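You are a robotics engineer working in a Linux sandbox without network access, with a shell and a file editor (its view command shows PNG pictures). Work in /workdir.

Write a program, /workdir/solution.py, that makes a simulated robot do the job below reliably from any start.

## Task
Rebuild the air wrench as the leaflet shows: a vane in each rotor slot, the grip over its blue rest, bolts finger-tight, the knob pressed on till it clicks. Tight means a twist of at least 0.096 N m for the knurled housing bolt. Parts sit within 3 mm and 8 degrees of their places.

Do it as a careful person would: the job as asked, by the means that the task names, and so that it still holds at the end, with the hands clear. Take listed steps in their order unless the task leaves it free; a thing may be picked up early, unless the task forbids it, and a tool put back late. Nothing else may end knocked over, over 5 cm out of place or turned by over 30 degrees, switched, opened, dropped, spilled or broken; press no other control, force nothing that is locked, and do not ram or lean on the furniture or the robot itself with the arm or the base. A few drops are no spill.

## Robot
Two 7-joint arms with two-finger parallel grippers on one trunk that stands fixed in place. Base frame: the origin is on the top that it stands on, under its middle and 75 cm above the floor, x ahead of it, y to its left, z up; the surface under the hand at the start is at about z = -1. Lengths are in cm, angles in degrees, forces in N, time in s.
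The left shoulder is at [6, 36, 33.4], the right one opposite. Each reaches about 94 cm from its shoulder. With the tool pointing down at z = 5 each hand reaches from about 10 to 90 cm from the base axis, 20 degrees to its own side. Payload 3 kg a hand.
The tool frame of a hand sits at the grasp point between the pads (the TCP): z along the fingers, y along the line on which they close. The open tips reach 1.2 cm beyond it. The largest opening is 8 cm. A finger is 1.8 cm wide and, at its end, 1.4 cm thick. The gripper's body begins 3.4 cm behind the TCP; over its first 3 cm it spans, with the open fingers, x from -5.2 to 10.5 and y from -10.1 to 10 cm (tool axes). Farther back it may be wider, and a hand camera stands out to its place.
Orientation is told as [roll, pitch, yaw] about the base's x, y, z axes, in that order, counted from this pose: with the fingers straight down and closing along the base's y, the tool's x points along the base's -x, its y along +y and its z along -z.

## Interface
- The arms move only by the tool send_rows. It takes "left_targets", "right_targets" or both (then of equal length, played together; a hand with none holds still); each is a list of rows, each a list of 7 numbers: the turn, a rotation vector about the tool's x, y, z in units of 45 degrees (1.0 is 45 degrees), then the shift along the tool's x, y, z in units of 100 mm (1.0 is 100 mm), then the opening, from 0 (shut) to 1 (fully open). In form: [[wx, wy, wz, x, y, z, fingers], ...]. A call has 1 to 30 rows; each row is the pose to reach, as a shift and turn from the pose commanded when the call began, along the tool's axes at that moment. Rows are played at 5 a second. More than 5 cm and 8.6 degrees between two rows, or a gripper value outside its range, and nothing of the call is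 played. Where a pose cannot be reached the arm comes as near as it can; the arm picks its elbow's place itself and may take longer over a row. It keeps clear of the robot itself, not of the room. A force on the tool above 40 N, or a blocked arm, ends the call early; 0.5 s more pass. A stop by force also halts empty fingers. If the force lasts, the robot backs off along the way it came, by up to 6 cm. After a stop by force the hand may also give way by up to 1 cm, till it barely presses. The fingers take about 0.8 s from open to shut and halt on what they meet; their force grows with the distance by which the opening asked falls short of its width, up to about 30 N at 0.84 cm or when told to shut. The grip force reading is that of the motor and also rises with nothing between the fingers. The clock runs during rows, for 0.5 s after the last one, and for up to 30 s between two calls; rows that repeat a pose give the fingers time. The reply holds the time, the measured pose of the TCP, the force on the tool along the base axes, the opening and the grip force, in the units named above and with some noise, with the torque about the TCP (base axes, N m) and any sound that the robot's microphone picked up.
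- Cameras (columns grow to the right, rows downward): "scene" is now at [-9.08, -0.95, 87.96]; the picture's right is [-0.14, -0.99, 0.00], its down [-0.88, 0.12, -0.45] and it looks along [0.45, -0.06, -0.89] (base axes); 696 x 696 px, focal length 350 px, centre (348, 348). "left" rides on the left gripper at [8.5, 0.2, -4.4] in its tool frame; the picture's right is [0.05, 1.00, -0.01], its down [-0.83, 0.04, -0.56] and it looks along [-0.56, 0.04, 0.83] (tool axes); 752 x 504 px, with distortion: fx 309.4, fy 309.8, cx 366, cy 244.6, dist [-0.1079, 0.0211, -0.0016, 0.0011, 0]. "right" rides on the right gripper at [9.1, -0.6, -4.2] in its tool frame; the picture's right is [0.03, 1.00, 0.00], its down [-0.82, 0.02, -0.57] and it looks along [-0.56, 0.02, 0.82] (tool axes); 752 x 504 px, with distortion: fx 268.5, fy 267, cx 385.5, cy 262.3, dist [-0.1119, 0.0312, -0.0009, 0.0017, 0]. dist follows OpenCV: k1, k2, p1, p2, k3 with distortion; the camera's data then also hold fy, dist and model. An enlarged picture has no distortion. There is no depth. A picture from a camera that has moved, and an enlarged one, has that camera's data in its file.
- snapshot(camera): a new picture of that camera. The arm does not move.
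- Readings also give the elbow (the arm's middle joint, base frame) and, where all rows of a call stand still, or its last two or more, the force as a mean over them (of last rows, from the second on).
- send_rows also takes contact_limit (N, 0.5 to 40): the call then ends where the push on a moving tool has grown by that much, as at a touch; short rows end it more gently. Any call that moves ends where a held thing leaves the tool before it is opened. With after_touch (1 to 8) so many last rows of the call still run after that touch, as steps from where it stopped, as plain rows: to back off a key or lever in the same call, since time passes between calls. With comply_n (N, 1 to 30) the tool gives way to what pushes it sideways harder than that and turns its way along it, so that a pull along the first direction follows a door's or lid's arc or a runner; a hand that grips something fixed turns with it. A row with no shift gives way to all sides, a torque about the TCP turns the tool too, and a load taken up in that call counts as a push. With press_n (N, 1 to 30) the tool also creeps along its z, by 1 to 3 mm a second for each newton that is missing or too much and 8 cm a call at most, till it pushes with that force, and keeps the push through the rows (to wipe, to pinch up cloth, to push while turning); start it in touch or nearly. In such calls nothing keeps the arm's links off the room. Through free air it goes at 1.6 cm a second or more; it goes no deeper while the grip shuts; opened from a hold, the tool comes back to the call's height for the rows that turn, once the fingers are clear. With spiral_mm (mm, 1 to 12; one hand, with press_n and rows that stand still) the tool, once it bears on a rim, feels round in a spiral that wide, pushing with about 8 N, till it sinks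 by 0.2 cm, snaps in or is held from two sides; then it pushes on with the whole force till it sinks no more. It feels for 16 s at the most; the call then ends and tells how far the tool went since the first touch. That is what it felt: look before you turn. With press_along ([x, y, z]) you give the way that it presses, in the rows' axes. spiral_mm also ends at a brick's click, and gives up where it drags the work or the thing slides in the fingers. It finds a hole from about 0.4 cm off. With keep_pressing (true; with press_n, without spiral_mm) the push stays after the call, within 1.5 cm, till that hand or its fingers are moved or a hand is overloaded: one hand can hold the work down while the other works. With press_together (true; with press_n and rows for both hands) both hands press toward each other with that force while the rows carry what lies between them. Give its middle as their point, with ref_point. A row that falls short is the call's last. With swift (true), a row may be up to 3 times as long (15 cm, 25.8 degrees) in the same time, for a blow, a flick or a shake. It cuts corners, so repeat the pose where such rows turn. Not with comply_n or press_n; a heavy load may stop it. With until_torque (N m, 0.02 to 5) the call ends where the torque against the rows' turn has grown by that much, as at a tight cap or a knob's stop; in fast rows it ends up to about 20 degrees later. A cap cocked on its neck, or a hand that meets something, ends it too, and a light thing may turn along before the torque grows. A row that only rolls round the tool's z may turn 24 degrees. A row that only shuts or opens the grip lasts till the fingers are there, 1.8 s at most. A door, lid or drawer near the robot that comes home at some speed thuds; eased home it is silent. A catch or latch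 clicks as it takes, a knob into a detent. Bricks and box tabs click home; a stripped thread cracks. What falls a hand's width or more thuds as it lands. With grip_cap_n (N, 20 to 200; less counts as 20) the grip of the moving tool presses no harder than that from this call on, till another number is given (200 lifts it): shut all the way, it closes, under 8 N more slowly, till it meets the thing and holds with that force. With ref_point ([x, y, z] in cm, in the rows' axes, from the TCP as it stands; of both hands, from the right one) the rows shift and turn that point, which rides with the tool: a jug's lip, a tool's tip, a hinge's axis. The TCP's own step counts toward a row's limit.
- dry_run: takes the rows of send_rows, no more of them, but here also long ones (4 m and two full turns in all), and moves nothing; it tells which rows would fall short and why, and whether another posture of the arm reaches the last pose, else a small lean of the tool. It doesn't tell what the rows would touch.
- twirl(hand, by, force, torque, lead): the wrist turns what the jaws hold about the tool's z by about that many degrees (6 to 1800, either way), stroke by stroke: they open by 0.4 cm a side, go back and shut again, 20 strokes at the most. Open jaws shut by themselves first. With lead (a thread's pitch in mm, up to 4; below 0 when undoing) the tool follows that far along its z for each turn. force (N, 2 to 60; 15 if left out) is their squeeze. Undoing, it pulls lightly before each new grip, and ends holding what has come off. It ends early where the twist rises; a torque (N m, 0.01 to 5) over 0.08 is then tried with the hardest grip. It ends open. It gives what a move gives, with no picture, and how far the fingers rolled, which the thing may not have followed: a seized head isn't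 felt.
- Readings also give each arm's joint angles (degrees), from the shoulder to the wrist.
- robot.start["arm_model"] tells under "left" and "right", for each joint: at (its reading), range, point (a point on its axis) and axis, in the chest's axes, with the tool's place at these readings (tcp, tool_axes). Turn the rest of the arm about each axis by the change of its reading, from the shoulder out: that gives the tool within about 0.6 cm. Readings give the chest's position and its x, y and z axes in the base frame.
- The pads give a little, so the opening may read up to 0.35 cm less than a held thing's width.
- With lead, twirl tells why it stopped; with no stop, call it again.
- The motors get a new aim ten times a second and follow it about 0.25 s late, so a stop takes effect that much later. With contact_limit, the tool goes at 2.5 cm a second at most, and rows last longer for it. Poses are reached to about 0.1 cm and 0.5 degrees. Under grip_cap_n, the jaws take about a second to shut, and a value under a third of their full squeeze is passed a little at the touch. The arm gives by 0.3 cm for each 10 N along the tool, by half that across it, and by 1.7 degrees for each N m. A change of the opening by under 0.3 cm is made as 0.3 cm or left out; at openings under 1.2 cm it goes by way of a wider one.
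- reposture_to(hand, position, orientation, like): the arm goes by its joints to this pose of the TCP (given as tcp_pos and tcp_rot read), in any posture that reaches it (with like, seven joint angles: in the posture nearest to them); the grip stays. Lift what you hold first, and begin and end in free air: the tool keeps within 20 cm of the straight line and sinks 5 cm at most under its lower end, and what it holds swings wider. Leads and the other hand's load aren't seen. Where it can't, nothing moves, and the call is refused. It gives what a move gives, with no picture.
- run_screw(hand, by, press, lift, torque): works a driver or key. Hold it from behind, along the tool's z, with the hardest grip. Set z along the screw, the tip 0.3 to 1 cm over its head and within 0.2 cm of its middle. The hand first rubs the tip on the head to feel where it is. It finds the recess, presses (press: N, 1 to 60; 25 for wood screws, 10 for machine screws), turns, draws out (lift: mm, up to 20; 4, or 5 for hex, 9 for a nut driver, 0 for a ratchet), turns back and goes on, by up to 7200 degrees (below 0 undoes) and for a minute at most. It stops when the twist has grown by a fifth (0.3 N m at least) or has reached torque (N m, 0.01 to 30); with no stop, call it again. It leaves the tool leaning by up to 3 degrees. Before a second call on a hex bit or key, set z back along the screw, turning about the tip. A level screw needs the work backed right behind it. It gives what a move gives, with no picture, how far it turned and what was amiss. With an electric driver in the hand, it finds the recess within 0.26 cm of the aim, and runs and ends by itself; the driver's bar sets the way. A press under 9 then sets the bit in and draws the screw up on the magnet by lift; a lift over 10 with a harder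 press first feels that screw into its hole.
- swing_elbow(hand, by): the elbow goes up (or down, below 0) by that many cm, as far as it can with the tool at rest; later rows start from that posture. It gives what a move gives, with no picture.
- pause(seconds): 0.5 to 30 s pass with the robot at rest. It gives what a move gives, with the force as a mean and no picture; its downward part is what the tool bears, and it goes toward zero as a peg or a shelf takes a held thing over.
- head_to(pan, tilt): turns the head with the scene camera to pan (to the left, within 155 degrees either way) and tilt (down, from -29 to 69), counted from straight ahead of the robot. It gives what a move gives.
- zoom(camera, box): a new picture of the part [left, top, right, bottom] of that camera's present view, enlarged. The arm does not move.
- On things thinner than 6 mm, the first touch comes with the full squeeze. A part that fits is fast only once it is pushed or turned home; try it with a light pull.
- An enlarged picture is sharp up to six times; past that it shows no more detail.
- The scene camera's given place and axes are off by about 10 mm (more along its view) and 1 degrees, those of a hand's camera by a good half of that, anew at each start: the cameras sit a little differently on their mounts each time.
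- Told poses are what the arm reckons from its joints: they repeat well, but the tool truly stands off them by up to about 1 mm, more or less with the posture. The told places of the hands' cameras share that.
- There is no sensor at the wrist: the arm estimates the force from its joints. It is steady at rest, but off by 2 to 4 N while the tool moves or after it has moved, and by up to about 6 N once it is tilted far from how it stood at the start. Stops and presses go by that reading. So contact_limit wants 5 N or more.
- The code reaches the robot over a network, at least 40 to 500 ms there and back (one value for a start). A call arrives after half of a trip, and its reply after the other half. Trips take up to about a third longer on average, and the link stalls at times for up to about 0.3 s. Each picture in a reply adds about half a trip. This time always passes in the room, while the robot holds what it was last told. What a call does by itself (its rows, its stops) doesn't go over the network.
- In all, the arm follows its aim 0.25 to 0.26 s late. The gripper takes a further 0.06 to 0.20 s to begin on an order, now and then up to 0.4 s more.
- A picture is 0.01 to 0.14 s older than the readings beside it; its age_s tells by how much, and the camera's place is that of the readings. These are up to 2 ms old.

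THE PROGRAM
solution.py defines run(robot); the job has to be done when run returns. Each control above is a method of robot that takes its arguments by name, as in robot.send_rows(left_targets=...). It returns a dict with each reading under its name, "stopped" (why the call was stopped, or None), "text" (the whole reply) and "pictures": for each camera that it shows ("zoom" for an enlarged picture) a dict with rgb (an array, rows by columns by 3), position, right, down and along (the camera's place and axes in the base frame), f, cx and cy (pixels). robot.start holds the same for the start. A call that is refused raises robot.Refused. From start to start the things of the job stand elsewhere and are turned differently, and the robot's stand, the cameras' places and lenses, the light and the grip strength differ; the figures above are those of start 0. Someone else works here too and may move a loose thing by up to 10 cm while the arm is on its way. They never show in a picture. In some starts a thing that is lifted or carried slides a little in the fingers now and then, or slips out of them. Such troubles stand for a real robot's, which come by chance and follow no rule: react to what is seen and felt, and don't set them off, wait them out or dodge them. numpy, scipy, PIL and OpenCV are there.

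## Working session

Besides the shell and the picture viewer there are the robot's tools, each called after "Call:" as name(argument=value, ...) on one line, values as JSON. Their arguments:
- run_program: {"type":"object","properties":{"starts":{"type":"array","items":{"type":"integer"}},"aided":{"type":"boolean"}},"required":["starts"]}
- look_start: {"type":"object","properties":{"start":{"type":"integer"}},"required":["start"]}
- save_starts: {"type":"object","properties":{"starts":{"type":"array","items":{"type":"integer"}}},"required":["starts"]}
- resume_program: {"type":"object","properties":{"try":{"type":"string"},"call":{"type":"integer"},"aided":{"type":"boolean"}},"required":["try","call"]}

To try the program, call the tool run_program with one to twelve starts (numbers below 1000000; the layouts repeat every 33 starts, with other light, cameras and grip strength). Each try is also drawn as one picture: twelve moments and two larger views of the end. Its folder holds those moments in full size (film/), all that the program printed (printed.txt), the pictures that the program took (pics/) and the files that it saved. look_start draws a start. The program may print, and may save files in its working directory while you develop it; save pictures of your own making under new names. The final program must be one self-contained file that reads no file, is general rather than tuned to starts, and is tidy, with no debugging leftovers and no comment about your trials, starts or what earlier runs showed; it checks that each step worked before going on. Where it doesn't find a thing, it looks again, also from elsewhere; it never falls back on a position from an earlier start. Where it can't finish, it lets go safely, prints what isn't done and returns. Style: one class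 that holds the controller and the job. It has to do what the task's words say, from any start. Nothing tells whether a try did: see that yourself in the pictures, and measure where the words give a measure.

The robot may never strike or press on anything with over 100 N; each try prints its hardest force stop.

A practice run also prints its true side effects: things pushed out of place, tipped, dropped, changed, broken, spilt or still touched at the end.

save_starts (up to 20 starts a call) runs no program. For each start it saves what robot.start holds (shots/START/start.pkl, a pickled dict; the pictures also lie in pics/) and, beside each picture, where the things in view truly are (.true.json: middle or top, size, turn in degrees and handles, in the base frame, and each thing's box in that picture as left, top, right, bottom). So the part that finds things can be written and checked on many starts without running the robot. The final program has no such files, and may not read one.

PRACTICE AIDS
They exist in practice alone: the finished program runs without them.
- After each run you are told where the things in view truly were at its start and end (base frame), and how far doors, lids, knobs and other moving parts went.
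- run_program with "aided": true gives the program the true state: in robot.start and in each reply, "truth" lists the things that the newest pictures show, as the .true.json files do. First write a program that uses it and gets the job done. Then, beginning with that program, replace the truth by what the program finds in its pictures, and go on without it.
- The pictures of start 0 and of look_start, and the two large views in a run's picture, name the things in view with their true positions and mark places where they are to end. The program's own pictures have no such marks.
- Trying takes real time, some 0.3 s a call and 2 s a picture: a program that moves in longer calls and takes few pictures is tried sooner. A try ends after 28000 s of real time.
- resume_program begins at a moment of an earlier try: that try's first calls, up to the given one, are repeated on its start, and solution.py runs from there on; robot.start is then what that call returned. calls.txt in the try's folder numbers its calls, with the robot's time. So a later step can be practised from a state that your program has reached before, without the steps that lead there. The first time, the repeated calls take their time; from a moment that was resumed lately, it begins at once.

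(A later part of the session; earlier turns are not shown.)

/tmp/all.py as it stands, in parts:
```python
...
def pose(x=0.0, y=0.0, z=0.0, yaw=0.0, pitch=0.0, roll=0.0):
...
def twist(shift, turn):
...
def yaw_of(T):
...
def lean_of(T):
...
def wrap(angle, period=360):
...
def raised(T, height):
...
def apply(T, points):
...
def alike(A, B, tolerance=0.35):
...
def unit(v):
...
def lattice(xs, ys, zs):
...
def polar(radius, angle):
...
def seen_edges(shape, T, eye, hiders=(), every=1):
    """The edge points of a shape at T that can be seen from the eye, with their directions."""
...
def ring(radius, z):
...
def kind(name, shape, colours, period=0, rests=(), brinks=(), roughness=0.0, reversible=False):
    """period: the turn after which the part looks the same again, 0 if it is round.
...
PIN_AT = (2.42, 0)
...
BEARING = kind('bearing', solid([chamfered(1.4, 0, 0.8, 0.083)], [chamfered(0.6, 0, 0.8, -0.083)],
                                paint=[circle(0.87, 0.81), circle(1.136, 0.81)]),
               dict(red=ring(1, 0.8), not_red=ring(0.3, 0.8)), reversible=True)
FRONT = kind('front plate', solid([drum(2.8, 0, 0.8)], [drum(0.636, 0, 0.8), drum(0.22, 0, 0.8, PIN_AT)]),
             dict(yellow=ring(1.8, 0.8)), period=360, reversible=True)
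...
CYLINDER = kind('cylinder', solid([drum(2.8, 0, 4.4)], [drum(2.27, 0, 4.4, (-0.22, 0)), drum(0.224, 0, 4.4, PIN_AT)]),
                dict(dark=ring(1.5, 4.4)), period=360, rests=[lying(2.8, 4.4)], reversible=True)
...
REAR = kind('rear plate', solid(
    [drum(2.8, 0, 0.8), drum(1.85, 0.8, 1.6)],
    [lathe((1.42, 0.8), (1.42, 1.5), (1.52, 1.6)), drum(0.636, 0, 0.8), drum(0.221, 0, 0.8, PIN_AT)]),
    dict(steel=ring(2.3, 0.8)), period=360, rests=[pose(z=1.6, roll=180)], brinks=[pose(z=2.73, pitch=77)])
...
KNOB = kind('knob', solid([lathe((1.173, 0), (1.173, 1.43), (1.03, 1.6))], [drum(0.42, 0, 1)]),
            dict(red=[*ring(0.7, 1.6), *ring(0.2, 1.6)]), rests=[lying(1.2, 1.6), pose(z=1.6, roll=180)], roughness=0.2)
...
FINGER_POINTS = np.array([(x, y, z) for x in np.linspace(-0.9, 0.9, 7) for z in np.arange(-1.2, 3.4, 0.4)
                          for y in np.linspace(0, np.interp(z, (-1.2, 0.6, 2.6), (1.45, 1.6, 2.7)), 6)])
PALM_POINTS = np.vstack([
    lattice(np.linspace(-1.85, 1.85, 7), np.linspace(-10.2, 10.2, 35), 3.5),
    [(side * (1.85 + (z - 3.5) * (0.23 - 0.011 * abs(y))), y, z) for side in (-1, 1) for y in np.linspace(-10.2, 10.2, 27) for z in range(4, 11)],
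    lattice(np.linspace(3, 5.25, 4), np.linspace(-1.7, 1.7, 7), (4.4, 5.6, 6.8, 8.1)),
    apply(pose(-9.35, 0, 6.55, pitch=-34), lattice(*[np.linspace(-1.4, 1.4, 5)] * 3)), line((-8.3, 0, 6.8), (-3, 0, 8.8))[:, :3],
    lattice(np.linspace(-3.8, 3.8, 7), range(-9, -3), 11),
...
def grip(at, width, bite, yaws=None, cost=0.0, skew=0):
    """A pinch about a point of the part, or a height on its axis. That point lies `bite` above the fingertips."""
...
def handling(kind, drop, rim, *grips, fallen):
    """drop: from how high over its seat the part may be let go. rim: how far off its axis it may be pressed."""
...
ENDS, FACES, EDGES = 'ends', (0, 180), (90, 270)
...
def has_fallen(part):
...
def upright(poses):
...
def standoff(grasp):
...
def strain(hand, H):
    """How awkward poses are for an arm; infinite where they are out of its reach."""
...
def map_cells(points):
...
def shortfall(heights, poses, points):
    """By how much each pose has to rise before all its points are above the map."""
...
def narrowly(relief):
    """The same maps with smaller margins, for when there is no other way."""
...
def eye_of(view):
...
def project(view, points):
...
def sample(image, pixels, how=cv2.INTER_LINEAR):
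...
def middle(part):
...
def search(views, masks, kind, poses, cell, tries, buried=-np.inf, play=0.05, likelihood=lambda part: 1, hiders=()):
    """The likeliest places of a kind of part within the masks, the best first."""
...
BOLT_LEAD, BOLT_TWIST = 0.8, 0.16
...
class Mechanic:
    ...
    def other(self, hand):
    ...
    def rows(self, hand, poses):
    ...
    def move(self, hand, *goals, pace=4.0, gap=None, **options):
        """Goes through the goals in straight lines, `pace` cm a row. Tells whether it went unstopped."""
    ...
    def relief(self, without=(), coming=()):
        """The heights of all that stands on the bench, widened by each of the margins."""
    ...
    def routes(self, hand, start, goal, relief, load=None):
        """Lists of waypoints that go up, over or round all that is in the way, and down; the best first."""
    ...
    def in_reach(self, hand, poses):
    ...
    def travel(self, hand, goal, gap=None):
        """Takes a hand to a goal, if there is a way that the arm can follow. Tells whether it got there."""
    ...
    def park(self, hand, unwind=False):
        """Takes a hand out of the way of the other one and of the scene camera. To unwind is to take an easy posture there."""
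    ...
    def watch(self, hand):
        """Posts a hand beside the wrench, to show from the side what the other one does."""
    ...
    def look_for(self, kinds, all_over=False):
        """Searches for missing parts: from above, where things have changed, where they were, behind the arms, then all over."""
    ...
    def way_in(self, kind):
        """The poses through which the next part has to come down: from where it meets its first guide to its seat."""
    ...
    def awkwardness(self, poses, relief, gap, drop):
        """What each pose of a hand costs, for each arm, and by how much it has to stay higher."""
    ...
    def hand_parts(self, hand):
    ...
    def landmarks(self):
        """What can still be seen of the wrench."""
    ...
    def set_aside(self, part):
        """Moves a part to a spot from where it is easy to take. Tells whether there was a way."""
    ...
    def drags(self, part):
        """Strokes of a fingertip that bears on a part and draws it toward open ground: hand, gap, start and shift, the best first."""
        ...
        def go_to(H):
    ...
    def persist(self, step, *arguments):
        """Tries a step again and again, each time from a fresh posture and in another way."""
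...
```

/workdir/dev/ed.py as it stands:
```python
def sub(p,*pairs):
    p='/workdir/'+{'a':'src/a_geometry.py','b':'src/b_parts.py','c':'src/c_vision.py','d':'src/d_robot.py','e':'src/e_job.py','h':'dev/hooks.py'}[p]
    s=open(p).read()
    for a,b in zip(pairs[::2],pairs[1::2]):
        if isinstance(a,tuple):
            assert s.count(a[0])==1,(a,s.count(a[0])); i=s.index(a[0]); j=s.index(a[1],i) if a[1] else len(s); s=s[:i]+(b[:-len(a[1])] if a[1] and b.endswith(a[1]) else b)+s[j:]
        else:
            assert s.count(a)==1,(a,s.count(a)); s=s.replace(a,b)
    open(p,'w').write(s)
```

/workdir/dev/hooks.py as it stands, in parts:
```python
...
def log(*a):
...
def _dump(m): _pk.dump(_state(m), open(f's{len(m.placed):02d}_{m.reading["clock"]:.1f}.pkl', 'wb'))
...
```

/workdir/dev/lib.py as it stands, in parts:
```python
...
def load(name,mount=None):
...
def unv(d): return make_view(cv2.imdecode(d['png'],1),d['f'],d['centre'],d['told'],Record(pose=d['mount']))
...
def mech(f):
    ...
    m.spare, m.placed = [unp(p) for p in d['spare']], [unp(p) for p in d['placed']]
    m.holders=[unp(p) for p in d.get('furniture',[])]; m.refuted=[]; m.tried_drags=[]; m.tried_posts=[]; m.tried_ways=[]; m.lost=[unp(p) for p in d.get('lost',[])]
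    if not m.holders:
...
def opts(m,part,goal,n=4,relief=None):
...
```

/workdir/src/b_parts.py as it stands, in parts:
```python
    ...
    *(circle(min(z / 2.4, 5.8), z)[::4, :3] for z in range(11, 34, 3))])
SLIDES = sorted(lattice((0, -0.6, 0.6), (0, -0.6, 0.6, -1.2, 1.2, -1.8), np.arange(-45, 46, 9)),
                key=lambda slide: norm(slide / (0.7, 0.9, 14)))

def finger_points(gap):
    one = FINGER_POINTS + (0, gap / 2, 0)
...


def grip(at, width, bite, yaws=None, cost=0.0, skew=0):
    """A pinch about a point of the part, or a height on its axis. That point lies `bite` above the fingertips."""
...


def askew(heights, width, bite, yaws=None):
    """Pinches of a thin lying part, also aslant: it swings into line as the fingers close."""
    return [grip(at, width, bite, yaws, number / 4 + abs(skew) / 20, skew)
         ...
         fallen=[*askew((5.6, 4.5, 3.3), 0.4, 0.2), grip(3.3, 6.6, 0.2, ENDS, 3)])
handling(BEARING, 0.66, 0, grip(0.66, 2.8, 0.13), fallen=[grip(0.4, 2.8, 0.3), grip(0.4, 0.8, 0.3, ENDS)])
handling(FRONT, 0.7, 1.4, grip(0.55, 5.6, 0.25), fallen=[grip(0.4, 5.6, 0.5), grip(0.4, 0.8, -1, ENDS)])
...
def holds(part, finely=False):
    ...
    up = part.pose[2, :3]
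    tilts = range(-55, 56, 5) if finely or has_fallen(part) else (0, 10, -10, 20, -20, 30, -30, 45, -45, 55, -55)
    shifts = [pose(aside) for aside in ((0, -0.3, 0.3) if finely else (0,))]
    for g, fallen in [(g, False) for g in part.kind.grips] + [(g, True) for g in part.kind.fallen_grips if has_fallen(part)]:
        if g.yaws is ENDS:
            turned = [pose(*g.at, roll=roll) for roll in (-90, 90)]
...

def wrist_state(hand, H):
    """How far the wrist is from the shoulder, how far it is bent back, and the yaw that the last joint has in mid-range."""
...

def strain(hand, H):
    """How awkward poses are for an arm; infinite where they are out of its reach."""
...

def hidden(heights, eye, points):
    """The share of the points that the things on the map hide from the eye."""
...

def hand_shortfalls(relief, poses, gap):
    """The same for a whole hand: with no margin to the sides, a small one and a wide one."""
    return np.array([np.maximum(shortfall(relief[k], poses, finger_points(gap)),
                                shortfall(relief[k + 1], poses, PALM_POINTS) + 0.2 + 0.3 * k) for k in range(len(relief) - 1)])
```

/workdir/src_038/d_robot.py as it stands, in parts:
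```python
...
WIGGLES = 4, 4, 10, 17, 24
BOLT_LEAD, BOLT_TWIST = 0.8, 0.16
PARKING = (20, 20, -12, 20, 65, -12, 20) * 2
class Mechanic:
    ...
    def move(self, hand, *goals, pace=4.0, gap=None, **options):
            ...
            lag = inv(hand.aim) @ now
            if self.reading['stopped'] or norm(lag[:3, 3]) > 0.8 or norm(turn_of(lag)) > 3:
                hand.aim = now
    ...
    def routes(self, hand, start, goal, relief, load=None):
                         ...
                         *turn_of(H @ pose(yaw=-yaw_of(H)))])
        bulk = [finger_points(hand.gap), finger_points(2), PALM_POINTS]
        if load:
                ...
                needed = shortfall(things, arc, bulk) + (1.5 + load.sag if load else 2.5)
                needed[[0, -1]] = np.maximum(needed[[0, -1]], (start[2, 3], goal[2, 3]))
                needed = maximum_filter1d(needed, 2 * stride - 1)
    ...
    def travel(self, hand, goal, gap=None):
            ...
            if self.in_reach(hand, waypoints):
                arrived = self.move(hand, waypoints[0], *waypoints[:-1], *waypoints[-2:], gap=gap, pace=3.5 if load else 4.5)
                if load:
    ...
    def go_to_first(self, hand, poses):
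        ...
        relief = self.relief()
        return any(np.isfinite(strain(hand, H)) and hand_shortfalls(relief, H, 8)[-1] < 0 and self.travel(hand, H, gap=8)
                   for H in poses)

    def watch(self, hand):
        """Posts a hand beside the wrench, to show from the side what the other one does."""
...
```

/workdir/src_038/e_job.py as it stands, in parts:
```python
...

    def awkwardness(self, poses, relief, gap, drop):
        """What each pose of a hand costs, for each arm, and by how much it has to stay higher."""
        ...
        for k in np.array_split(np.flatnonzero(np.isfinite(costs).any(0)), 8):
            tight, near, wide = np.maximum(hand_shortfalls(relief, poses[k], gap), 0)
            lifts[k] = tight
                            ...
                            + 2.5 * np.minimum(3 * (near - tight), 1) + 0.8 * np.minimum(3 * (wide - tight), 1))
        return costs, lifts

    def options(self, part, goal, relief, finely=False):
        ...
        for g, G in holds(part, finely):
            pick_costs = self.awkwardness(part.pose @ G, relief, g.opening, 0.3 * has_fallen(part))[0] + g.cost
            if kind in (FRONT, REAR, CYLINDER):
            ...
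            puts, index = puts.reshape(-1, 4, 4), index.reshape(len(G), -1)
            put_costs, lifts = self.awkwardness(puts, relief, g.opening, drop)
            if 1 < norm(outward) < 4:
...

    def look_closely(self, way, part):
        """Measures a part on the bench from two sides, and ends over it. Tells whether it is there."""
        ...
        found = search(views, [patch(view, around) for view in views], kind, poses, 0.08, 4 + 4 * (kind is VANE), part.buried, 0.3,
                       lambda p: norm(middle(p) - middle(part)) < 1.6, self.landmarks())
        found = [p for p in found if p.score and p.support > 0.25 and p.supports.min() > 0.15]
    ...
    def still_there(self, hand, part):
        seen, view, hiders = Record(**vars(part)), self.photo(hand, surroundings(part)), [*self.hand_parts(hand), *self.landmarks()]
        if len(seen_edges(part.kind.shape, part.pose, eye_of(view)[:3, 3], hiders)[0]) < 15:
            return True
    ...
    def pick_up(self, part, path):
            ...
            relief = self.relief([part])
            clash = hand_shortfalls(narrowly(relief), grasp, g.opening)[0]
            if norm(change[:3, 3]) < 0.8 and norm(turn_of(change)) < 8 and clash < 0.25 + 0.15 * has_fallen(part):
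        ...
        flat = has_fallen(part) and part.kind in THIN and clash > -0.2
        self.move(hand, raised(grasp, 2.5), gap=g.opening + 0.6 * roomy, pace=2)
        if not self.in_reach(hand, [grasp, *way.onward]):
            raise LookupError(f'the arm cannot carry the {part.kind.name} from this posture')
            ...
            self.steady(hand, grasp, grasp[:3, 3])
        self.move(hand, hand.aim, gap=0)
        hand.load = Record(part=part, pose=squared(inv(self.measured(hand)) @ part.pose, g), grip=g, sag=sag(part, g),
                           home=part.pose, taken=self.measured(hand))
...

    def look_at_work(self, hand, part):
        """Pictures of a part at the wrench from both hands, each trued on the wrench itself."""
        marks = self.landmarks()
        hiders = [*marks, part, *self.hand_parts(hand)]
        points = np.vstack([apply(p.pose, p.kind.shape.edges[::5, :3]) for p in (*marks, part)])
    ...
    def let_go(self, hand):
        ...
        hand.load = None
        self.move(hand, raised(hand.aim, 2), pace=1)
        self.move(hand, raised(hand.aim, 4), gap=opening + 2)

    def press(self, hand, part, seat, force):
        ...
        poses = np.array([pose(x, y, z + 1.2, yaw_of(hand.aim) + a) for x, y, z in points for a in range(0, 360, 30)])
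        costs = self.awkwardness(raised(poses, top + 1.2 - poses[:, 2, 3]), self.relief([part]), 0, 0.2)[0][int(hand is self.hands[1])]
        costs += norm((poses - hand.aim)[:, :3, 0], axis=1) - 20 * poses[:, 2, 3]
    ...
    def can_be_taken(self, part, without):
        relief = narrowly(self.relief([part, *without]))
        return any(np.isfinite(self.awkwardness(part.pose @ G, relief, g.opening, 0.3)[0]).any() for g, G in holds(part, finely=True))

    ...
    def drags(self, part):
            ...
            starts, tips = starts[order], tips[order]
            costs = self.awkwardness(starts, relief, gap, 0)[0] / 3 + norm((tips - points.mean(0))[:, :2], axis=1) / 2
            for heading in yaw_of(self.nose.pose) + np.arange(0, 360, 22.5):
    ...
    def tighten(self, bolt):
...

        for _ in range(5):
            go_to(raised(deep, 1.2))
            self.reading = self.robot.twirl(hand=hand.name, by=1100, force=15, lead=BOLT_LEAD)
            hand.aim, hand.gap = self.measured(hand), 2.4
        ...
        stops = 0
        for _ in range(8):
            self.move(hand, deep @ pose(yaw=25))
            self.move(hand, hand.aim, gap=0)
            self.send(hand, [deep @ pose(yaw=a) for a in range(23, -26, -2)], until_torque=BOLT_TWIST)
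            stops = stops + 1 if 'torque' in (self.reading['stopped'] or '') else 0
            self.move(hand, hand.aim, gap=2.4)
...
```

```bash
cd /workdir/dev; export OMP_NUM_THREADS=1; cat > e17.py <<'EOF'
from ed import sub
sub('b',
"SLIDES = sorted(", """ARM_POINTS = np.vstack([*(apply(pose(y=y, roll=90), ring(5.3, 0)[::5]) for y in range(-5, 14, 3)),
                        *(apply(pose(x, 1, pitch=90), ring(6.5, 0)[::5]) for x in range(8, 27, 4))])
SLIDES = sorted(""",
"handling(BEARING, 0.66,", "handling(BEARING, 0.62,",
'''    """Pinches of a thin lying part, also aslant: it swings into line as the fingers close."""''',
'''    """Pinches of a thin lying part, also aslant: it swings into line as the fingers close, if they stand upright."""''',
("    tilts = range(-55, 56, 5) if finely", "        if g.yaws is ENDS:"),
"""    all_tilts = range(-55, 56, 5) if finely or has_fallen(part) else (0, 10, -10, 20, -20, 30, -30, 45, -45, 55, -55)
    for g, fallen in [(g, False) for g in part.kind.grips] + [(g, True) for g in part.kind.fallen_grips if has_fallen(part)]:
        tilts = (0,) if g.skew else all_tilts
        shifts = [pose(*shift) for shift in lattice((0, -0.3, 0.3), 0, (0, 0.3)[:1 + (g.bite > 0.55)])][:None if finely else 1]
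""",
("def wrist_state(hand, H):", "def strain("),
'''def wrist_of(hand, H):
    """Where the flange and the wrist are from the shoulder, and how steeply the forearm rises toward the elbow."""
    up = H[..., :3, 2]
    flange = H[..., :3, 3] + 21 * up - hand.shoulder
    wrist = flange - 8.8 * unit(flange - (flange * up).sum(-1, keepdims=True) * up)
    span = norm(wrist, axis=-1)
    return flange, wrist, np.degrees(np.arccos(np.minimum((span ** 2 + 476) / (78.6 * span), 1)) - np.arcsin(wrist[..., 2] / span))


def wrist_state(hand, H):
    """How far the wrist is from the shoulder, how far it is bent back, and the yaw that the last joint has in mid-range."""
    flange, wrist, slope = wrist_of(hand, H)
    bend = slope - np.degrees(np.arcsin(0.999 * (H[..., :3, 2] * unit(flange * (1, 1, 0))).sum(-1))) - 78
    return norm(wrist, axis=-1), bend, np.degrees(np.arctan2(flange[..., 1], flange[..., 0])) - 45 * hand.side


''',
"def hidden(heights, eye, points):",
'''def arm_shortfall(heights, hand, poses, swell=1.3):
    """The same for the wrist and the forearm, swollen since the elbow may swing. The robot keeps them clear of itself."""
    flange, wrist, slope = wrist_of(hand, poses)
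    run, rise = polar(1, slope[..., None])
    back, left = rise * (0, 0, 1) - run * unit(wrist * (1, 1, 0)), np.cross(poses[..., :3, 2], unit(flange - wrist))
    P = apply(np.stack([back, left, np.cross(back, left), hand.shoulder + wrist], -1), swell * ARM_POINTS)
    return (heights[map_cells(P)] * (P[..., 0] > 16) - P[..., 2]).max(-1)


def hidden(heights, eye, points):''',
'''    """The same for a whole hand: with no margin''', '''    """The shortfalls of a whole hand: with no margin''',
("def finger_points(gap):", "def grip("), '''def finger_points(*gaps):
    one = np.vstack([FINGER_POINTS + (0, gap / 2, 0) for gap in gaps])
    return np.vstack([one, one * (1, -1, 1)])


''',
"def hand_shortfalls(relief, poses, gap):", "def hand_shortfalls(relief, poses, *gaps):",
"shortfall(relief[k], poses, finger_points(gap))", "shortfall(relief[k], poses, finger_points(*gaps))")
sub('d',
"            if self.reading['stopped'] or norm(lag[:3, 3]) > 0.8", "            if self.reading['stopped'] or 'leant on' in self.reading['text'] or norm(lag[:3, 3]) > 0.8",
"        bulk = [finger_points(hand.gap), finger_points(2), PALM_POINTS]", "        bulk = [finger_points(1, 4.5, 8), PALM_POINTS]",
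"                needed[[0, -1]] = np.maximum(", "                needed = np.maximum(needed, 10 + arm_shortfall(things, hand, raised(arc, 10)))\n                needed[[0, -1]] = np.maximum(",
"                arrived = self.move(hand, waypoints[0], *waypoints[:-1],", """                if gap not in (None, hand.gap):
                    self.move(hand, waypoints[0])
                arrived = self.move(hand, waypoints[0], *waypoints[:-1],""",
("        return any(np.isfinite(strain(hand, H)) and", "    def watch("),
"""        return any(np.isfinite(strain(hand, H)) and max(hand_shortfalls(relief, H, 8)[-1], arm_shortfall(relief[0], hand, H)) < 0
                   and self.travel(hand, H, gap=8) for H in poses)

""")
sub('e',
"    def awkwardness(self, poses, relief, gap, drop):", "    def awkwardness(self, poses, relief, drop, *gaps):",
"np.maximum(hand_shortfalls(relief, poses[k], gap), 0)", "np.maximum(hand_shortfalls(relief, poses[k], *gaps), 0)",
"        return costs, lifts\n", """        for hand, cost in zip(self.hands, costs):
            k = np.isfinite(cost)
            cost[k] += np.where(arm_shortfall(relief[0], hand, poses[k], 1) > 0, np.inf, 4 * (arm_shortfall(relief[0], hand, poses[k]) > 0))
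        return costs, lifts
""",
"relief, g.opening, 0.3 * has_fallen(part))[0]", "relief, 0.3 * has_fallen(part), g.opening, g.width)[0]",
"self.awkwardness(puts, relief, g.opening, drop)", "self.awkwardness(puts, relief, drop, g.opening)",
"self.relief([part]), 0, 0.2)[0]", "self.relief([part]), 0.2, 0)[0]",
"relief, g.opening, 0.3)[0]", "relief, 0.3, g.opening, g.width)[0]",
"self.awkwardness(starts, relief, gap, 0)", "self.awkwardness(starts, relief, 0, gap)",
"< 1.6, self.landmarks())", "< 1.6, self.neighbours(part))",
"[*self.hand_parts(hand), *self.landmarks()]", "self.hand_parts(hand) + self.neighbours(part)",
"    def look_closely(self, way, part):", """    def neighbours(self, part):
        return [self.nose] + [p for p in self.placed + self.spare if p is not part and norm(middle(p) - middle(part)) < 16]

    def look_closely(self, way, part):""",
"hiders)[0]) < 15:", "hiders)[0]) < 15 + len(part.kind.shape.edges) / 25:",
"hand_shortfalls(narrowly(relief), grasp, g.opening)[0]", "hand_shortfalls(narrowly(relief), grasp, g.opening, g.width)[0]",
"""        self.move(hand, raised(grasp, 2.5), gap=g.opening + 0.6 * roomy, pace=2)
        if not self.in_reach(hand, [grasp, *way.onward]):""",
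"""        if not self.move(hand, raised(grasp, 2.5), gap=g.opening + 0.6 * roomy, pace=2) or not self.in_reach(hand, [grasp, *way.onward]):""",
"""        self.move(hand, hand.aim, gap=0)
        hand.load = Record(""", """        while has_fallen(part) and hand.gap > max(g.width, 1.55):
            self.move(hand, hand.aim, gap=hand.gap - 0.31)
        self.move(hand, hand.aim, gap=0)
        hand.load = Record(""",
"""        marks = self.landmarks()
        hiders""", """        self.follow_pin()
        marks = self.landmarks()
        hiders""",
"    def look_at_work(self, hand, part):", '''    def follow_pin(self):
        """Once the cylinder hides the pin, the pin is taken to run through its hole."""
        there = {part.kind.name: part for part in self.placed}
        if 'cylinder' in there:
            foot = apply(self.nose.pose, (*PIN_AT, -1.1))
            along = unit(apply(there['cylinder'].pose, (*PIN_AT, 4.4)) - foot)
            there['pin'].pose = twist(foot, np.degrees(np.cross((0, 0, 1), along)))

    def look_at_work(self, hand, part):''',
"""        self.move(hand, raised(hand.aim, 2), pace=1)
        self.move(hand, raised(hand.aim, 4), gap=opening + 2)""",
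"""        reached = self.reading[hand.name + '_finger_gap']
        if reached < opening - 0.3:
            self.move(hand, hand.aim, gap=reached)
        self.move(hand, raised(hand.aim, 2), pace=1)
        self.move(hand, raised(hand.aim, 4), gap=opening + 2 * (part is self.at_seat))""",
"""        for _ in range(5):
            go_to(raised(deep, 1.2))
            self.reading = self.robot.twirl(hand=hand.name, by=1100,""", """        for _ in range(7):
            go_to(raised(deep, 1))
            self.reading = self.robot.twirl(hand=hand.name, by=600,""",
"""        for _ in range(8):
            self.move(hand, deep @ pose(yaw=25))""", """        for torque in np.linspace(*BOLT_TWISTS, 8):
            self.move(hand, deep @ pose(yaw=25))""",
"until_torque=BOLT_TWIST)", "until_torque=float(torque))",
"stops = stops + 1 if 'torque' in (self.reading['stopped'] or '') else 0", "stops += 'torque' in (self.reading['stopped'] or '')")
sub('d', "BOLT_LEAD, BOLT_TWIST = 0.8, 0.16", "BOLT_LEAD, BOLT_TWISTS = 0.8, (0.16, 0.13)")
EOF
python3 e17.py; python3 t36.py; cat > t38.py <<'EOF'
from lib import *
m=mech('../runs/038_start14/s11_*.pkl'); p=[p for p in m.spare if p.kind is REAR][0]; opts(m,p,m.way_in(REAR)[-1])
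print(arm_shortfall(m.relief()[0],m.hands[0],pose(64.14,-26.76,4.05,-22),1))
m=mech('../runs/038_start13/s18_*.pkl'); p=m.spare[0]; opts(m,p,m.way_in(KNOB)[-1])
EOF
python3 t38.py; grep -h "plan knob" ../runs/038_start13/log.txt | cut -c1-200
```

```text
right 9936 free 7 finite 2973 both 7 span 65.0 69.0
    (17.4,34.1,0.8|y-180.0 l30.0) [ 0.5  -0.    0.87] 2.5 66.0 -54.0
    (17.1,34.1,0.9|y-180.0 l30.0) [ 0.5  -0.    0.87] 2.6 66.0 -54.0
    (16.9,34.1,1.1|y-180.0 l30.0) [ 0.5  -0.    0.87] 2.7 66.0 -53.0
    (17.3,34.1,0.8|y-180.0 l25.0) [ 0.42 -0.    0.91] 2.7 65.0 -51.0
    (17.1,34.1,0.9|y-180.0 l25.0) [ 0.42 -0.    0.91] 2.8 65.0 -51.0
    (17.2,34.1,0.9|y0.0 l50.0) [ 0.77 -0.    0.64] 4.6 69.0 -65.0
    (17.4,34.1,0.7|y0.0 l50.0) [ 0.77 -0.    0.64] 4.6 69.0 -65.0
left 9936 free 7 finite 771 both 2 span 15.0 25.0
    (17.4,34.1,0.7|y0.0 l50.0) [ 0.77 -0.    0.64] 3.5 25.0 -42.0
    (17.2,34.1,0.9|y0.0 l50.0) [ 0.77 -0.    0.64] 3.6 25.0 -42.0
knob 162 options 2.1s
   right cost 6.4 w2.35 pick (17.4,34.1,0.8|y-180.0 l30.0) put (35.6,-0.5,15.0|y86.7 l30.0) lift 0.00
   right cost 6.7 w2.35 pick (17.4,34.1,0.8|y-180.0 l30.0) put (36.2,0.5,15.0|y-153.3 l30.0) lift 0.00
   right cost 6.7 w2.35 pick (16.9,34.1,1.1|y-180.0 l30.0) put (35.8,0.1,15.3|y146.7 l30.0) lift 0.00
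   right cost 6.7 w2.35 pick (16.9,34.1,1.1|y-180.0 l30.0) put (35.4,0.1,15.3|y26.7 l30.0) lift 0.00
True
rear plate 6 options 3.5s
   right cost 10.3 w3.7 pick (64.0,-26.8,1.8|y-112.3 l45.0) put (37.5,-7.1,12.8|y91.9 l45.0) lift 0.00
   right cost 10.3 w3.7 pick (64.0,-26.9,1.8|y-112.3 l55.0) put (37.5,-6.9,12.8|y91.9 l55.0) lift 0.00
   right cost 10.3 w3.7 pick (63.9,-26.9,1.8|y-117.3 l55.0) put (37.5,-6.9,12.8|y86.9 l55.0) lift 0.00
   right cost 10.6 w5.6 pick (64.0,-26.8,1.1|y-112.3 l45.0) put (37.5,-7.1,12.1|y91.9 l45.0) lift 0.00
5.046268227868282
knob 9287 options 5.8s
   left cost 2.1 w2.35 pick (56.8,10.9,0.8|y-80.0 l25.0) put (38.1,-14.6,15.1|y-147.3 l25.0) lift 0.00
   left cost 2.2 w2.35 pick (56.8,10.9,0.8|y-80.0 l25.0) put (37.0,-14.7,15.1|y-27.3 l25.0) lift 0.00
   left cost 2.4 w2.35 pick (56.8,10.9,0.8|y-85.0 l25.0) put (38.1,-14.7,15.1|y-152.3 l25.0) lift 0.00
   left cost 2.4 w2.35 pick (56.8,10.9,0.8|y-85.0 l25.0) put (38.1,-14.6,15.1|y-142.3 l25.0) lift 0.00
[1319 2215s] plan knob (56.90,10.23,-0.90|y-0.0 l0.0) left cost 2.3 w2.35 pick (56.9,10.3,0.8|y-80.0 l30.0) put (37.5,-14.9,15.0|y-87.4 l30.0) lift 0.00
```

```bash
cd /workdir/dev; cat > x10.py <<'EOF'
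def _test(m):
    global PARKING, _CAP
    PARKING = PARKING[:5]; _CAP = 1200
    m.persist(m.get_to_know_the_bench); _dump(m)
    near = min(m.spare, key=lambda p: min(norm((middle(p) - h.shoulder)[:2]) for h in m.hands))
    kind = near.kind if near.kind is KNOB else max(m.spare, key=lambda p: middle(p)[0]).kind
    def step():
        m.look_for([kind], all_over=True)
        try:
            if not m.set_aside([p for p in m.spare if p.kind is kind][0]): raise LookupError('no way')
        except LookupError as e: log('TROUBLE', e); raise
    m.persist(step)
EOF
python3 build.py x10.py
```

```text
2230 lines
```

Call:
run_program(starts=[14,17])

```text
start 14: the program ran to its end; ended at 299 s after 175 calls; force stops 0; side effects: none; picture: runs/039_start14/film.png
truly, at the start (base frame, cm): motor bearing middle [29.6, 16.4, -0.2], turned 175.0 degrees; brass front plate middle [17.6, -2.2, -0.2], turned -64.0 degrees; slotted rotor middle [30.8, -5.8, 3.4], turned 125.0 degrees; dark motor cylinder middle [41.9, 17.4, 1.6], turned 29.0 degrees; silver rear plate middle [63.9, -26.7, 0.2], turned 63.0 degrees; motor bearing middle [13.0, 21.5, -0.2], turned -121.0 degrees; teal wrench housing middle [34.2, -27.3, 2.7], turned -103.0 degrees; black back cover middle [41.2, 42.6, 0.7], turned -48.0 degrees; knurled housing bolt middle [24.7, -29.8, 4.3], turned -95.0 degrees; knurled housing bolt middle [24.4, -33.8, 4.3], turned -95.0 degrees; knurled housing bolt middle [24.1, -37.8, 4.3], turned -95.0 degrees; red power knob middle [49.9, 27.1, 0.2], turned -20.0 degrees; leaflet middle [58.0, -0.5, 12.0], turned -98.0 degrees
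truly, at the end (base frame, cm): motor bearing middle [29.6, 16.4, -0.2], turned 175.0 degrees; brass front plate middle [17.6, -2.2, -0.2], turned -64.0 degrees; slotted rotor middle [30.8, -5.8, 3.4], turned 125.0 degrees; dark motor cylinder middle [41.9, 17.4, 1.6], turned 29.0 degrees; silver rear plate middle [58.0, -34.0, 0.2], turned 60.0 degrees; motor bearing middle [13.0, 21.5, -0.2], turned -121.0 degrees; teal wrench housing middle [34.2, -27.3, 2.7], turned -103.0 degrees; black back cover middle [41.2, 42.6, 0.7], turned -48.0 degrees; knurled housing bolt middle [24.7, -29.8, 4.3], turned -95.0 degrees; knurled housing bolt middle [24.4, -33.8, 4.3], turned -95.0 degrees; knurled housing bolt middle [24.1, -37.8, 4.3], turned -95.0 degrees; red power knob middle [49.9, 27.1, 0.2], turned -20.0 degrees; leaflet middle [58.0, -0.5, 12.0], turned -98.0 degrees

start 17: the program ran to its end; ended at 370 s after 215 calls; force stops 0; side effects: none; picture: runs/039_start17/film.png
truly, at the start (base frame, cm): motor bearing middle [43.0, 6.0, -0.5], turned -92.0 degrees; brass front plate middle [29.3, 46.4, -0.5], turned 32.0 degrees; slotted rotor middle [52.9, -21.0, 3.1], turned -33.0 degrees; dark motor cylinder middle [42.4, 32.5, 1.3], turned 98.0 degrees; silver rear plate middle [15.2, 4.8, -0.1], turned -40.0 degrees; motor bearing middle [27.7, 10.6, -0.5], turned 70.0 degrees; teal wrench housing middle [29.9, -39.0, 1.9], turned 83.0 degrees; black back cover middle [49.7, -32.6, 0.4], turned 108.0 degrees; knurled housing bolt middle [23.2, -22.6, 4.0], turned -94.0 degrees; knurled housing bolt middle [23.0, -26.6, 4.0], turned -94.0 degrees; knurled housing bolt middle [22.7, -30.6, 4.0], turned -94.0 degrees; red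 power knob middle [16.6, 33.9, -0.1], turned -84.0 degrees; leaflet middle [59.1, 9.3, 12.2], turned -85.0 degrees
truly, at the end (base frame, cm): motor bearing middle [43.0, 6.0, -0.5], turned -92.0 degrees; brass front plate middle [29.3, 46.4, -0.5], turned 32.0 degrees; slotted rotor middle [52.9, -21.0, 3.1], turned -33.0 degrees; dark motor cylinder middle [42.4, 32.5, 1.3], turned 98.0 degrees; silver rear plate middle [15.2, 4.8, -0.1], turned -40.0 degrees; motor bearing middle [27.7, 10.6, -0.5], turned 70.0 degrees; teal wrench housing middle [29.9, -39.0, 1.9], turned 83.0 degrees; black back cover middle [49.7, -32.6, 0.4], turned 108.0 degrees; knurled housing bolt middle [23.2, -22.6, 4.0], turned -94.0 degrees; knurled housing bolt middle [23.0, -26.6, 4.0], turned -94.0 degrees; knurled housing bolt middle [22.7, -30.6, 4.0], turned -94.0 degrees; red power knob middle [16.6, 33.9, -0.1], turned -84.0 degrees
EXC
```

```bash
cd /workdir/dev; ./seg 039_start14 100 200 170 | grep -vE "find_parts" | tail -8; grep -vE "find_|reposture" ../runs/039_start17/log.txt | awk -F'[][ ]' '$2>=105&&$2<=150' | cut -c1-330 | head -24; ls ../runs/039_start17/s*.pkl
```

```text
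[137 243s] plan rear plate (64.07,-26.65,-0.57|y62.8 l0.1) right cost 8.5 w5.6 pick (64.1,-26.5,1.1|y57.8 l30.1) put (58.0,-33.9,1.1|y55.0 l30.0) lift 0.00
[142 258s] close True (63.92,-26.63,-0.60|y103.8 l0.0) chg (-0.05,0.15,-0.02|0.1,0.1,41.0) sup 0.76
[144 258s] plan rear plate (63.92,-26.63,-0.60|y103.8 l0.0) right cost 5.4 w3.7 pick (64.0,-26.6,1.8|y58.8 l35.0) put (58.0,-33.9,1.8|y55.0 l35.0) lift 0.00
[148 267s] close True (63.89,-26.64,-0.60|y102.8 l0.0) chg (-0.00,0.02,0.00|-0.0,-0.0,-1.0) sup 0.75
[151 269s] still True (-0.05,0.04,0.00|-0.0,-0.0,-0.0) sup 0.56
[172 295s]   push 4N left 0.56: -3.28/1 -6.10/3 -6.11/6 -6.10/0 xy [25.09 22.52] F [-1.  1.  6.]
[172 295s] let go at (25.09,22.52,-6.10|y-165.6 l0.3) F [-0.4, 1.3, 0.6]
[175 299s] END wall 279 cpu 70
[119 204s] ASIDE knob
[120 204s]   dry left left hand would fall short: row 8 (row 8: the arm would meet the robot's body; short by 2.6 cm and 0.0 degrees; no clear posture reaches the last pose from here; it does with the tool turned by [-7.0,
[121 204s]   dry left left hand would fall short: row 8 (row 8: the arm would meet the robot's body; short by 2.6 cm and 0.0 degrees; no clear posture reaches the last pose from here; it does with the tool turned by [-7.0,
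[121 204s] fine knob (16.68,34.08,-0.86|y0.0 l0.1) NONE
[121 204s] plan knob (16.68,34.08,-0.86|y0.0 l0.1) NONE
[122 204s]   dry right right hand would fall short: row 13 (row 13: the arm would meet the robot's body; short by 3.4 cm and 0.0 degrees; no clear posture reaches the last pose from here; it does with the tool turned by [9.
[123 204s]   dry left left hand would fall short: row 8 (row 8: the arm would meet the robot's body; short by 2.6 cm and 0.0 degrees; no clear posture reaches the last pose from here; it does with the tool turned by [-7.0,
[124 204s]   dry right right hand would fall short: row 13 (row 13: the arm would meet the robot's body; short by 2.6 cm and 0.0 degrees; no clear posture reaches the last pose from here; it does with the tool turned by [14
[125 204s]   dry right right hand would fall short: row 13 (row 13: the arm would meet the robot's body; short by 3.4 cm and 0.0 degrees; no clear posture reaches the last pose from here; it does with the tool turned by [9.
[126 204s]   dry left left hand would fall short: row 8 (row 8: the arm would meet the robot's body; short by 2.6 cm and 0.0 degrees; no clear posture reaches the last pose from here; it does with the tool turned by [-7.0,
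[127 204s]   dry right right hand would fall short: row 13 (row 13: the arm would meet the robot's body; short by 2.6 cm and 0.0 degrees; no clear posture reaches the last pose from here; it does with the tool turned by [14
[127 204s] fine knob (16.68,34.08,-0.86|y0.0 l0.1) NONE
[127 204s] plan knob (16.68,34.08,-0.86|y0.0 l0.1) NONE
[128 204s]   dry right right hand would fall short: row 13 (row 13: the arm would meet the robot's body; short by 3.4 cm and 0.0 degrees; no clear posture reaches the last pose from here; it does with the tool turned by [9.
[129 204s]   dry right right hand would fall short: row 13 (row 13: the arm would meet the robot's body; short by 2.6 cm and 0.0 degrees; no clear posture reaches the last pose from here; it does with the tool turned by [14
[130 204s]   dry right right hand would fall short: row 13 (row 13: the arm would meet the robot's body; short by 3.4 cm and 0.0 degrees; no clear posture reaches the last pose from here; it does with the tool turned by [9.
[131 204s]   dry right right hand would fall short: row 13 (row 13: the arm would meet the robot's body; short by 2.6 cm and 0.0 degrees; no clear posture reaches the last pose from here; it does with the tool turned by [14
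[131 204s] fine knob (16.68,34.08,-0.86|y0.0 l0.1) NONE
[131 204s] plan knob (16.68,34.08,-0.86|y0.0 l0.1) NONE
[131 204s] TROUBLE no way
[147 247s] ASIDE knob
[148 247s]   dry left left hand would fall short: row 8 (row 8: the arm would meet the robot's body; short by 2.6 cm and 0.0 degrees; no clear posture reaches the last pose from here; it does with the tool turned by [-7.0,
[149 247s]   dry left left hand would fall short: row 8 (row 8: the arm would meet the robot's body; short by 2.6 cm and 0.0 degrees; no clear posture reaches the last pose from here; it does with the tool turned by [-7.0,
[149 247s] fine knob (16.67,34.08,-0.86|y0.0 l0.1) NONE
../runs/039_start17/s00_165.1.pkl
```

```bash
cd /workdir/dev; cat > x11.py <<'EOF'
def _test(m):
    import re
    for h in m.hands: m.park(h)
    K = np.array([16.68, 34.08, 0.5])
    for h in m.hands:
        for az in ((-30, 0, 30) if h.side > 0 else (-90, -60, -30, 0)):
            for flip in (0, 180):
                out = []
                for tilt in (0, 20, 30, 40, 50, 55, 60, 65, 70)[:None if not flip else 3]:
                    H = pose(*K, az, tilt) @ pose(z=0.7, yaw=flip)
                    W = [*m.routes(h, h.aim, standoff(H), m.relief())[0], H]
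                    t = m.robot.dry_run(**m.rows(h, W))['text']
                    g = re.search(r'\(row (\d+): (.*?); short by ([\d.]+) cm(.*)', t)
                    out.append(f'{tilt}:' + ('OK' if 'every row' in t else f"r{int(g[1]) - len(W)},{g[2][-9:]},{g[3]}" + ''.join(re.findall(r'turned by (\[.*?\])', t)).replace('.0', '').replace(' ', '')))
                log('NOTE', h.name, az, flip, *out)
EOF
python3 build.py x11.py ../runs/039_start17/s00_165.1.pkl; grep -n "165.1" ../runs/039_start17/calls.txt; python3 -c "
import pickle;print(pickle.load(open('../runs/039_start17/s00_165.1.pkl','rb'))['n'])"
```

```text
2233 lines
85:85 165.1 s send_rows
88
```

Call:
resume_program(try="039_start17", call=88)

```text
start 17: the program ran to its end; ended at 195 s after 88 calls; force stops 0; side effects: none; picture: runs/040_start17/film.png
truly, at the start (base frame, cm): motor bearing middle [43.0, 6.0, -0.5], turned -92.0 degrees; brass front plate middle [29.3, 46.4, -0.5], turned 32.0 degrees; slotted rotor middle [52.9, -21.0, 3.1], turned -33.0 degrees; dark motor cylinder middle [42.4, 32.5, 1.3], turned 98.0 degrees; silver rear plate middle [15.2, 4.8, -0.1], turned -40.0 degrees; motor bearing middle [27.7, 10.6, -0.5], turned 70.0 degrees; teal wrench housing middle [29.9, -39.0, 1.9], turned 83.0 degrees; black back cover middle [49.7, -32.6, 0.4], turned 108.0 degrees; knurled housing bolt middle [23.2, -22.6, 4.0], turned -94.0 degrees; knurled housing bolt middle [23.0, -26.6, 4.0], turned -94.0 degrees; knurled housing bolt middle [22.7, -30.6, 4.0], turned -94.0 degrees; red power knob middle [16.6, 33.9, -0.1], turned -84.0 degrees; leaflet middle [59.1, 9.3, 12.2], turned -85.0 degrees
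truly, at the end (base frame, cm): motor bearing middle [43.0, 6.0, -0.5], turned -92.0 degrees; brass front plate middle [29.3, 46.4, -0.5], turned 32.0 degrees; slotted rotor middle [52.9, -21.0, 3.1], turned -33.0 degrees; dark motor cylinder middle [42.4, 32.5, 1.3], turned 98.0 degrees; rotor vane middle [24.8, 18.8, 1.8], turned -17.0 degrees; rotor vane middle [24.5, 13.2, 1.8], turned -4.0 degrees; rotor vane middle [24.3, 9.8, 1.8], turned -4.0 degrees; silver rear plate middle [15.2, 4.8, -0.1], turned -40.0 degrees; motor bearing middle [27.7, 10.6, -0.5], turned 70.0 degrees; teal wrench housing middle [29.9, -39.0, 1.9], turned 83.0 degrees; black back cover middle [49.7, -32.6, 0.4], turned 108.0 degrees; knurled housing bolt middle [23.2, -22.6, 4.0], turned -94.0 degrees; knurled housing bolt middle [23.0, -26.6, 4.0], turned -94.0 degrees; knurled housing bolt middle [22.7, -30.6, 4.0], turned -94.0 degrees; red power knob middle [16.6, 33.9, -0.1], turned -84.0 degrees
```

```bash
cd /workdir/dev; grep -E "NOTE|END|Error" $(ls -d ../runs/*_start17 | tail -1)/log.txt | cut -c1-420
```

```text
[101 174s] NOTE right -90 0 0:r-2,other arm,6.3 20:r-2,ot's body,4.9 30:r-2,ot's body,4.6 40:r-2,ot's body,4.3 50:r-2,ot's body,3.9 55:r-2,shoulder),4.8 60:r-2,ot's body,3.7[30,0,0] 65:r-2,ot's body,3.5[30,0,0] 70:r-2,shoulder),4.5[21,7,20]
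[104 174s] NOTE right -90 180 0:r-2,other arm,6.3 20:r-2,ot's body,4.9 30:r-2,ot's body,4.4
[113 174s] NOTE right -60 0 0:r-2,other arm,5.3 20:r-2,ot's body,3.7 30:r-2,ot's body,1.9 40:r-2,ot's body,1.4 50:r-2,ot's body,0.9[12,22,16] 55:r-2,ot's body,0.7[6,11,9] 60:r-2,ot's body,0.6[-4,7,13] 65:r-2,ot's body,0.4[-3,6,14] 70:r-1,ot's body,2.0
[116 174s] NOTE right -60 180 0:r-2,other arm,5.4 20:r-2,ot's body,2.8 30:r-2,ot's body,2.2
[125 174s] NOTE right -30 0 0:r-2,other arm,7.6 20:r-2,ot's body,6.0 30:r0,ot's body,5.7[15,26,0] 40:r0,ot's body,5.1[15,26,0] 50:r0,ot's body,3.0[-1,13,8] 55:r0,ot's body,1.2[0,12,9] 60:OK 65:OK 70:OK
[128 174s] NOTE right -30 180 0:r-2,other arm,3.4 20:r-2,ot's body,1.8[15,26,0] 30:r0,ot's body,5.3[15,26,0]
[137 174s] NOTE right 0 0 0:r-2,ot's body,9.2 20:r-2,ot's body,5.9 30:r0,ot's body,5.6 40:r0,ot's body,5.1[16,21,-14] 50:r0,ot's body,2.5[14,21,-16] 55:r0,ot's body,0.7[12,21,-17] 60:OK 65:OK 70:r-1,stretched,3.4[4,-11,-10]
[140 174s] NOTE right 0 180 0:r-2,ot's body,5.2 20:r-2,ot's body,1.5[20,21,-7] 30:r0,ot's body,4.2[9,11,-5]
[149 174s] NOTE left -30 0 0:r-3,ot's body,7.1 20:r-2,ot's body,6.7 30:r-2,ot's body,1.7[15,26,0] 40:r-2,shoulder),0.4[-3,26,14] 50:r0,ot's body,3.0[-1,13,8] 55:r0,ot's body,1.2[0,12,9] 60:OK 65:OK 70:OK
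[152 174s] NOTE left -30 180 0:r-3,ot's body,7.1 20:r-2,shoulder),8.0[-7,28,7] 30:r-2,shoulder),4.5[-5,28,11]
[161 174s] NOTE left 0 0 0:r-2,shoulder),15.1 20:r-2,ot's body,10.2 30:r-2,ot's body,1.5[0,30,0] 40:r0,shoulder),5.7[-16,21,14] 50:r0,ot's body,2.4[-7,11,8] 55:r0,ot's body,0.7[-6,11,9] 60:OK 65:OK 70:OK
[164 174s] NOTE left 0 180 0:r-3,shoulder),5.2 20:r-2,shoulder),6.9[0,30,0] 30:r-2,shoulder),3.1[0,15,0]
[173 174s] NOTE left 30 0 0:r-3,ot's body,7.1 20:r-2,ot's body,8.8 30:r-2,ot's body,3.3 40:r0,ot's body,5.6[-15,26,0] 50:r0,ot's body,4.4[-7,13,0] 55:r0,ot's body,3.9[-11,6,9] 60:r0,ot's body,3.6[-10,7,9] 65:OK 70:OK
[176 174s] NOTE left 30 180 0:r-3,ot's body,7.1 20:r-2,ot's body,8.6 30:r-2,ot's body,3.8[-15,26,0]
[176 174s] END wall 165 cpu 14
```

```bash
cd /workdir/dev; export OMP_NUM_THREADS=1; cat > e18.py <<'EOF'
from ed import sub
sub('d', "heights[from_arm < 8] = 11", "heights[from_arm < 9.8] = 16")
sub('b', "range(-55, 56, 5) if finely", "range(-60, 61, 5) if finely", "lean_of(poses) < 57", "lean_of(poses) < 62")
sub('e', "for tilt in (0, -10, 10, -20, 20, 35, 50) for x", "for tilt in (0, -10, 10, -20, 20, 35, 50, 60) for x",
"""            for heading in yaw_of(self.nose.pose)""", """            costs += [sum(alike(start, H, 0.15) for H in self.tried_starts) for start in starts]
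            for heading in yaw_of(self.nose.pose)""",
"""        for hand, gap, start, shift in self.drags(part)[:60]:
            self.park(self.other(hand))
""", """        tried = []
        for hand, gap, start, shift in self.drags(part):
            if len(tried) > 40 or any(hand is h and alike(start, H, 0.15) for h, H in tried):
                continue
            tried.append((hand, start))
            self.tried_starts.append(start)
            self.park(self.other(hand))
""")
sub('d', "self.holders, self.tried_ways, self.tried_posts, self.tried_drags = [], [], [], []", "self.holders, self.tried_ways, self.tried_posts, self.tried_starts, self.tried_drags = [], [], [], [], []")
sub('h', "m.refuted = [];", "m.refuted = []; m.tried_starts = [];")
EOF
python3 e18.py; sed -i 's/m.refuted=\[\];/m.refuted=[]; m.tried_starts=[];/' lib.py; cat > t36.py <<'EOF'
from lib import *
m=mech('../runs/038_start17/s18_*.pkl'); p=m.spare[0]
opts(m,p,m.way_in(KNOB)[-1]); t=time.time(); D=m.drags(p); print(len(D),time.time()-t); seen=[]
for h,g,S,v in D:
    if any(h is a and alike(S,b,.15) for a,b in seen): continue
    seen.append((h,S))
    if len(seen)<12: print(h.name,g,fm(S,1),S[:3,2].round(2),v.round(1))
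print(len(seen))
EOF
python3 t36.py; cat > t39.py <<'EOF'
from lib import *
def scores(views, part):
    P, directions = seen_edges(part.kind.shape, np.eye(4), np.array([0, 0, 60.0]))
    telling = abs((unit(P * (1, 1, 0)) * directions).sum(1)) > 0.3
    telling &= P[:, 2] > P[telling, 2].max() - 0.05
    A=np.arange(-part.kind.period / 2, part.kind.period / 2, 0.5)
    turns = np.array([part.pose @ pose(yaw=a) for a in A])
    P, Q = apply(turns, P[telling]), apply(turns, P[telling] + 0.01 * directions[telling]); out=[]
    for view in views:
        uv = project(view, P)
        across = unit(project(view, Q) - uv)[..., ::-1] * (-1, 1)
        across *= max(1.0, 0.04 * view.f / norm(eye_of(view)[:3, 3] - part.pose[:3, 3]))
        tone = cv2.GaussianBlur(view.tone, (0, 0), 1)
        contrast = norm(sample(tone, uv + across) - sample(tone, uv - across), axis=2)
        out.append((contrast / (contrast + 15)).mean(1))
    return A,np.array(out)
for f in sorted(glob.glob('../runs/039_start14/c*.pkl')+glob.glob('../runs/038_start1[0-9]/c*.pkl')):
    vs,p,b=pickle.load(open(f,'rb')); p=unp(p)
    if p.kind in (REAR,FRONT,CYLINDER):
        A,s=scores([unv(v) for v in vs],p); S=s.sum(0); k=S.argmax(); print(f[8:],p.kind.name[:4],s[:,k].round(2),'%.2f next %.2f'%(S[k],S[abs(wrap(A-A[k]))>15].max()),'chg %.0f'%wrap(yaw_of(p.pose)-yaw_of(b)))
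EOF
python3 t39.py
```

```text
knob 0 options 2.3s
705 3.082298994064331
left 8 (19.3,38.5,2.1|y-19.1 l50.0) [ 0.72 -0.25  0.64] [ 6.9 -3.5  0. ]
left 8 (17.3,28.9,2.1|y-4.1 l50.0) [ 0.76 -0.06  0.64] [7.3 2.4 0. ]
left 4 (18.4,31.3,2.0|y10.9 l60.0) [0.85 0.16 0.5 ] [ 7.7 -0.6  0. ]
left 0 (18.3,34.3,2.0|y-34.1 l60.0) [ 0.72 -0.49  0.5 ] [7.3 2.4 0. ]
left 4 (19.1,31.7,2.0|y25.9 l60.0) [0.78 0.38 0.5 ] [ 6.9 -3.5  0. ]
left 8 (21.3,36.2,2.0|y-49.1 l50.0) [ 0.5  -0.58  0.64] [3.5 6.9 0. ]
right 4 (19.1,35.9,2.1|y-34.1 l50.0) [ 0.63 -0.43  0.64] [ 7.7 -0.6  0. ]
left 8 (16.3,28.3,1.9|y-19.1 l60.0) [ 0.82 -0.28  0.5 ] [-0.7  0.1  0. ]
8
038_start13/c0239.pkl fron [0.64 0.89] 1.52 next 0.39 chg 0
038_start13/c0365.pkl cyli [0.84 0.83] 1.67 next 0.61 chg 0
038_start13/c0737.pkl rear [0.48 0.88] 1.36 next 0.46 chg -0
038_start14/c0264.pkl fron [0.91 0.87] 1.78 next 0.37 chg 0
038_start14/c0424.pkl cyli [0.85 0.87] 1.72 next 0.68 chg -0
038_start14/c0772.pkl rear [0.   0.83] 0.83 next 0.43 chg 0
038_start14/c0799.pkl rear [0.84 0.84] 1.68 next 0.96 chg 0
038_start15/c0402.pkl fron [0.92 0.86] 1.78 next 0.23 chg -0
038_start15/c0887.pkl cyli [0.93 0.91] 1.83 next 0.70 chg -0
038_start15/c1272.pkl rear [0.8 0.9] 1.70 next 0.81 chg -0
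038_start17/c0370.pkl fron [0.37 0.1 ] 0.47 next 0.39 chg 0
038_start17/c0398.pkl fron [0.73 0.82] 1.55 next 0.53 chg -0
038_start17/c0524.pkl cyli [0.83 0.85] 1.69 next 0.57 chg -0
038_start17/c0906.pkl rear [0.89 0.81] 1.69 next 0.57 chg 0
038_start17/c1142.pkl rear [0.78 0.87] 1.65 next 0.54 chg -0
038_start19/c0330.pkl fron [0.88 0.92] 1.79 next 0.31 chg -1
038_start19/c0471.pkl cyli [0.92 0.94] 1.87 next 1.17 chg -0
038_start19/c0878.pkl rear [0.44 0.9 ] 1.35 next 0.43 chg -0
038_start19/c1200.pkl rear [0.82 0.79] 1.61 next 0.68 chg -0
038_start19/c1238.pkl rear [0.79 0.86] 1.65 next 0.54 chg 0
039_start14/c0142.pkl rear [0.   0.52] 0.52 next 0.49 chg 41
039_start14/c0148.pkl rear [0.5  0.56] 1.06 next 0.87 chg -1
```

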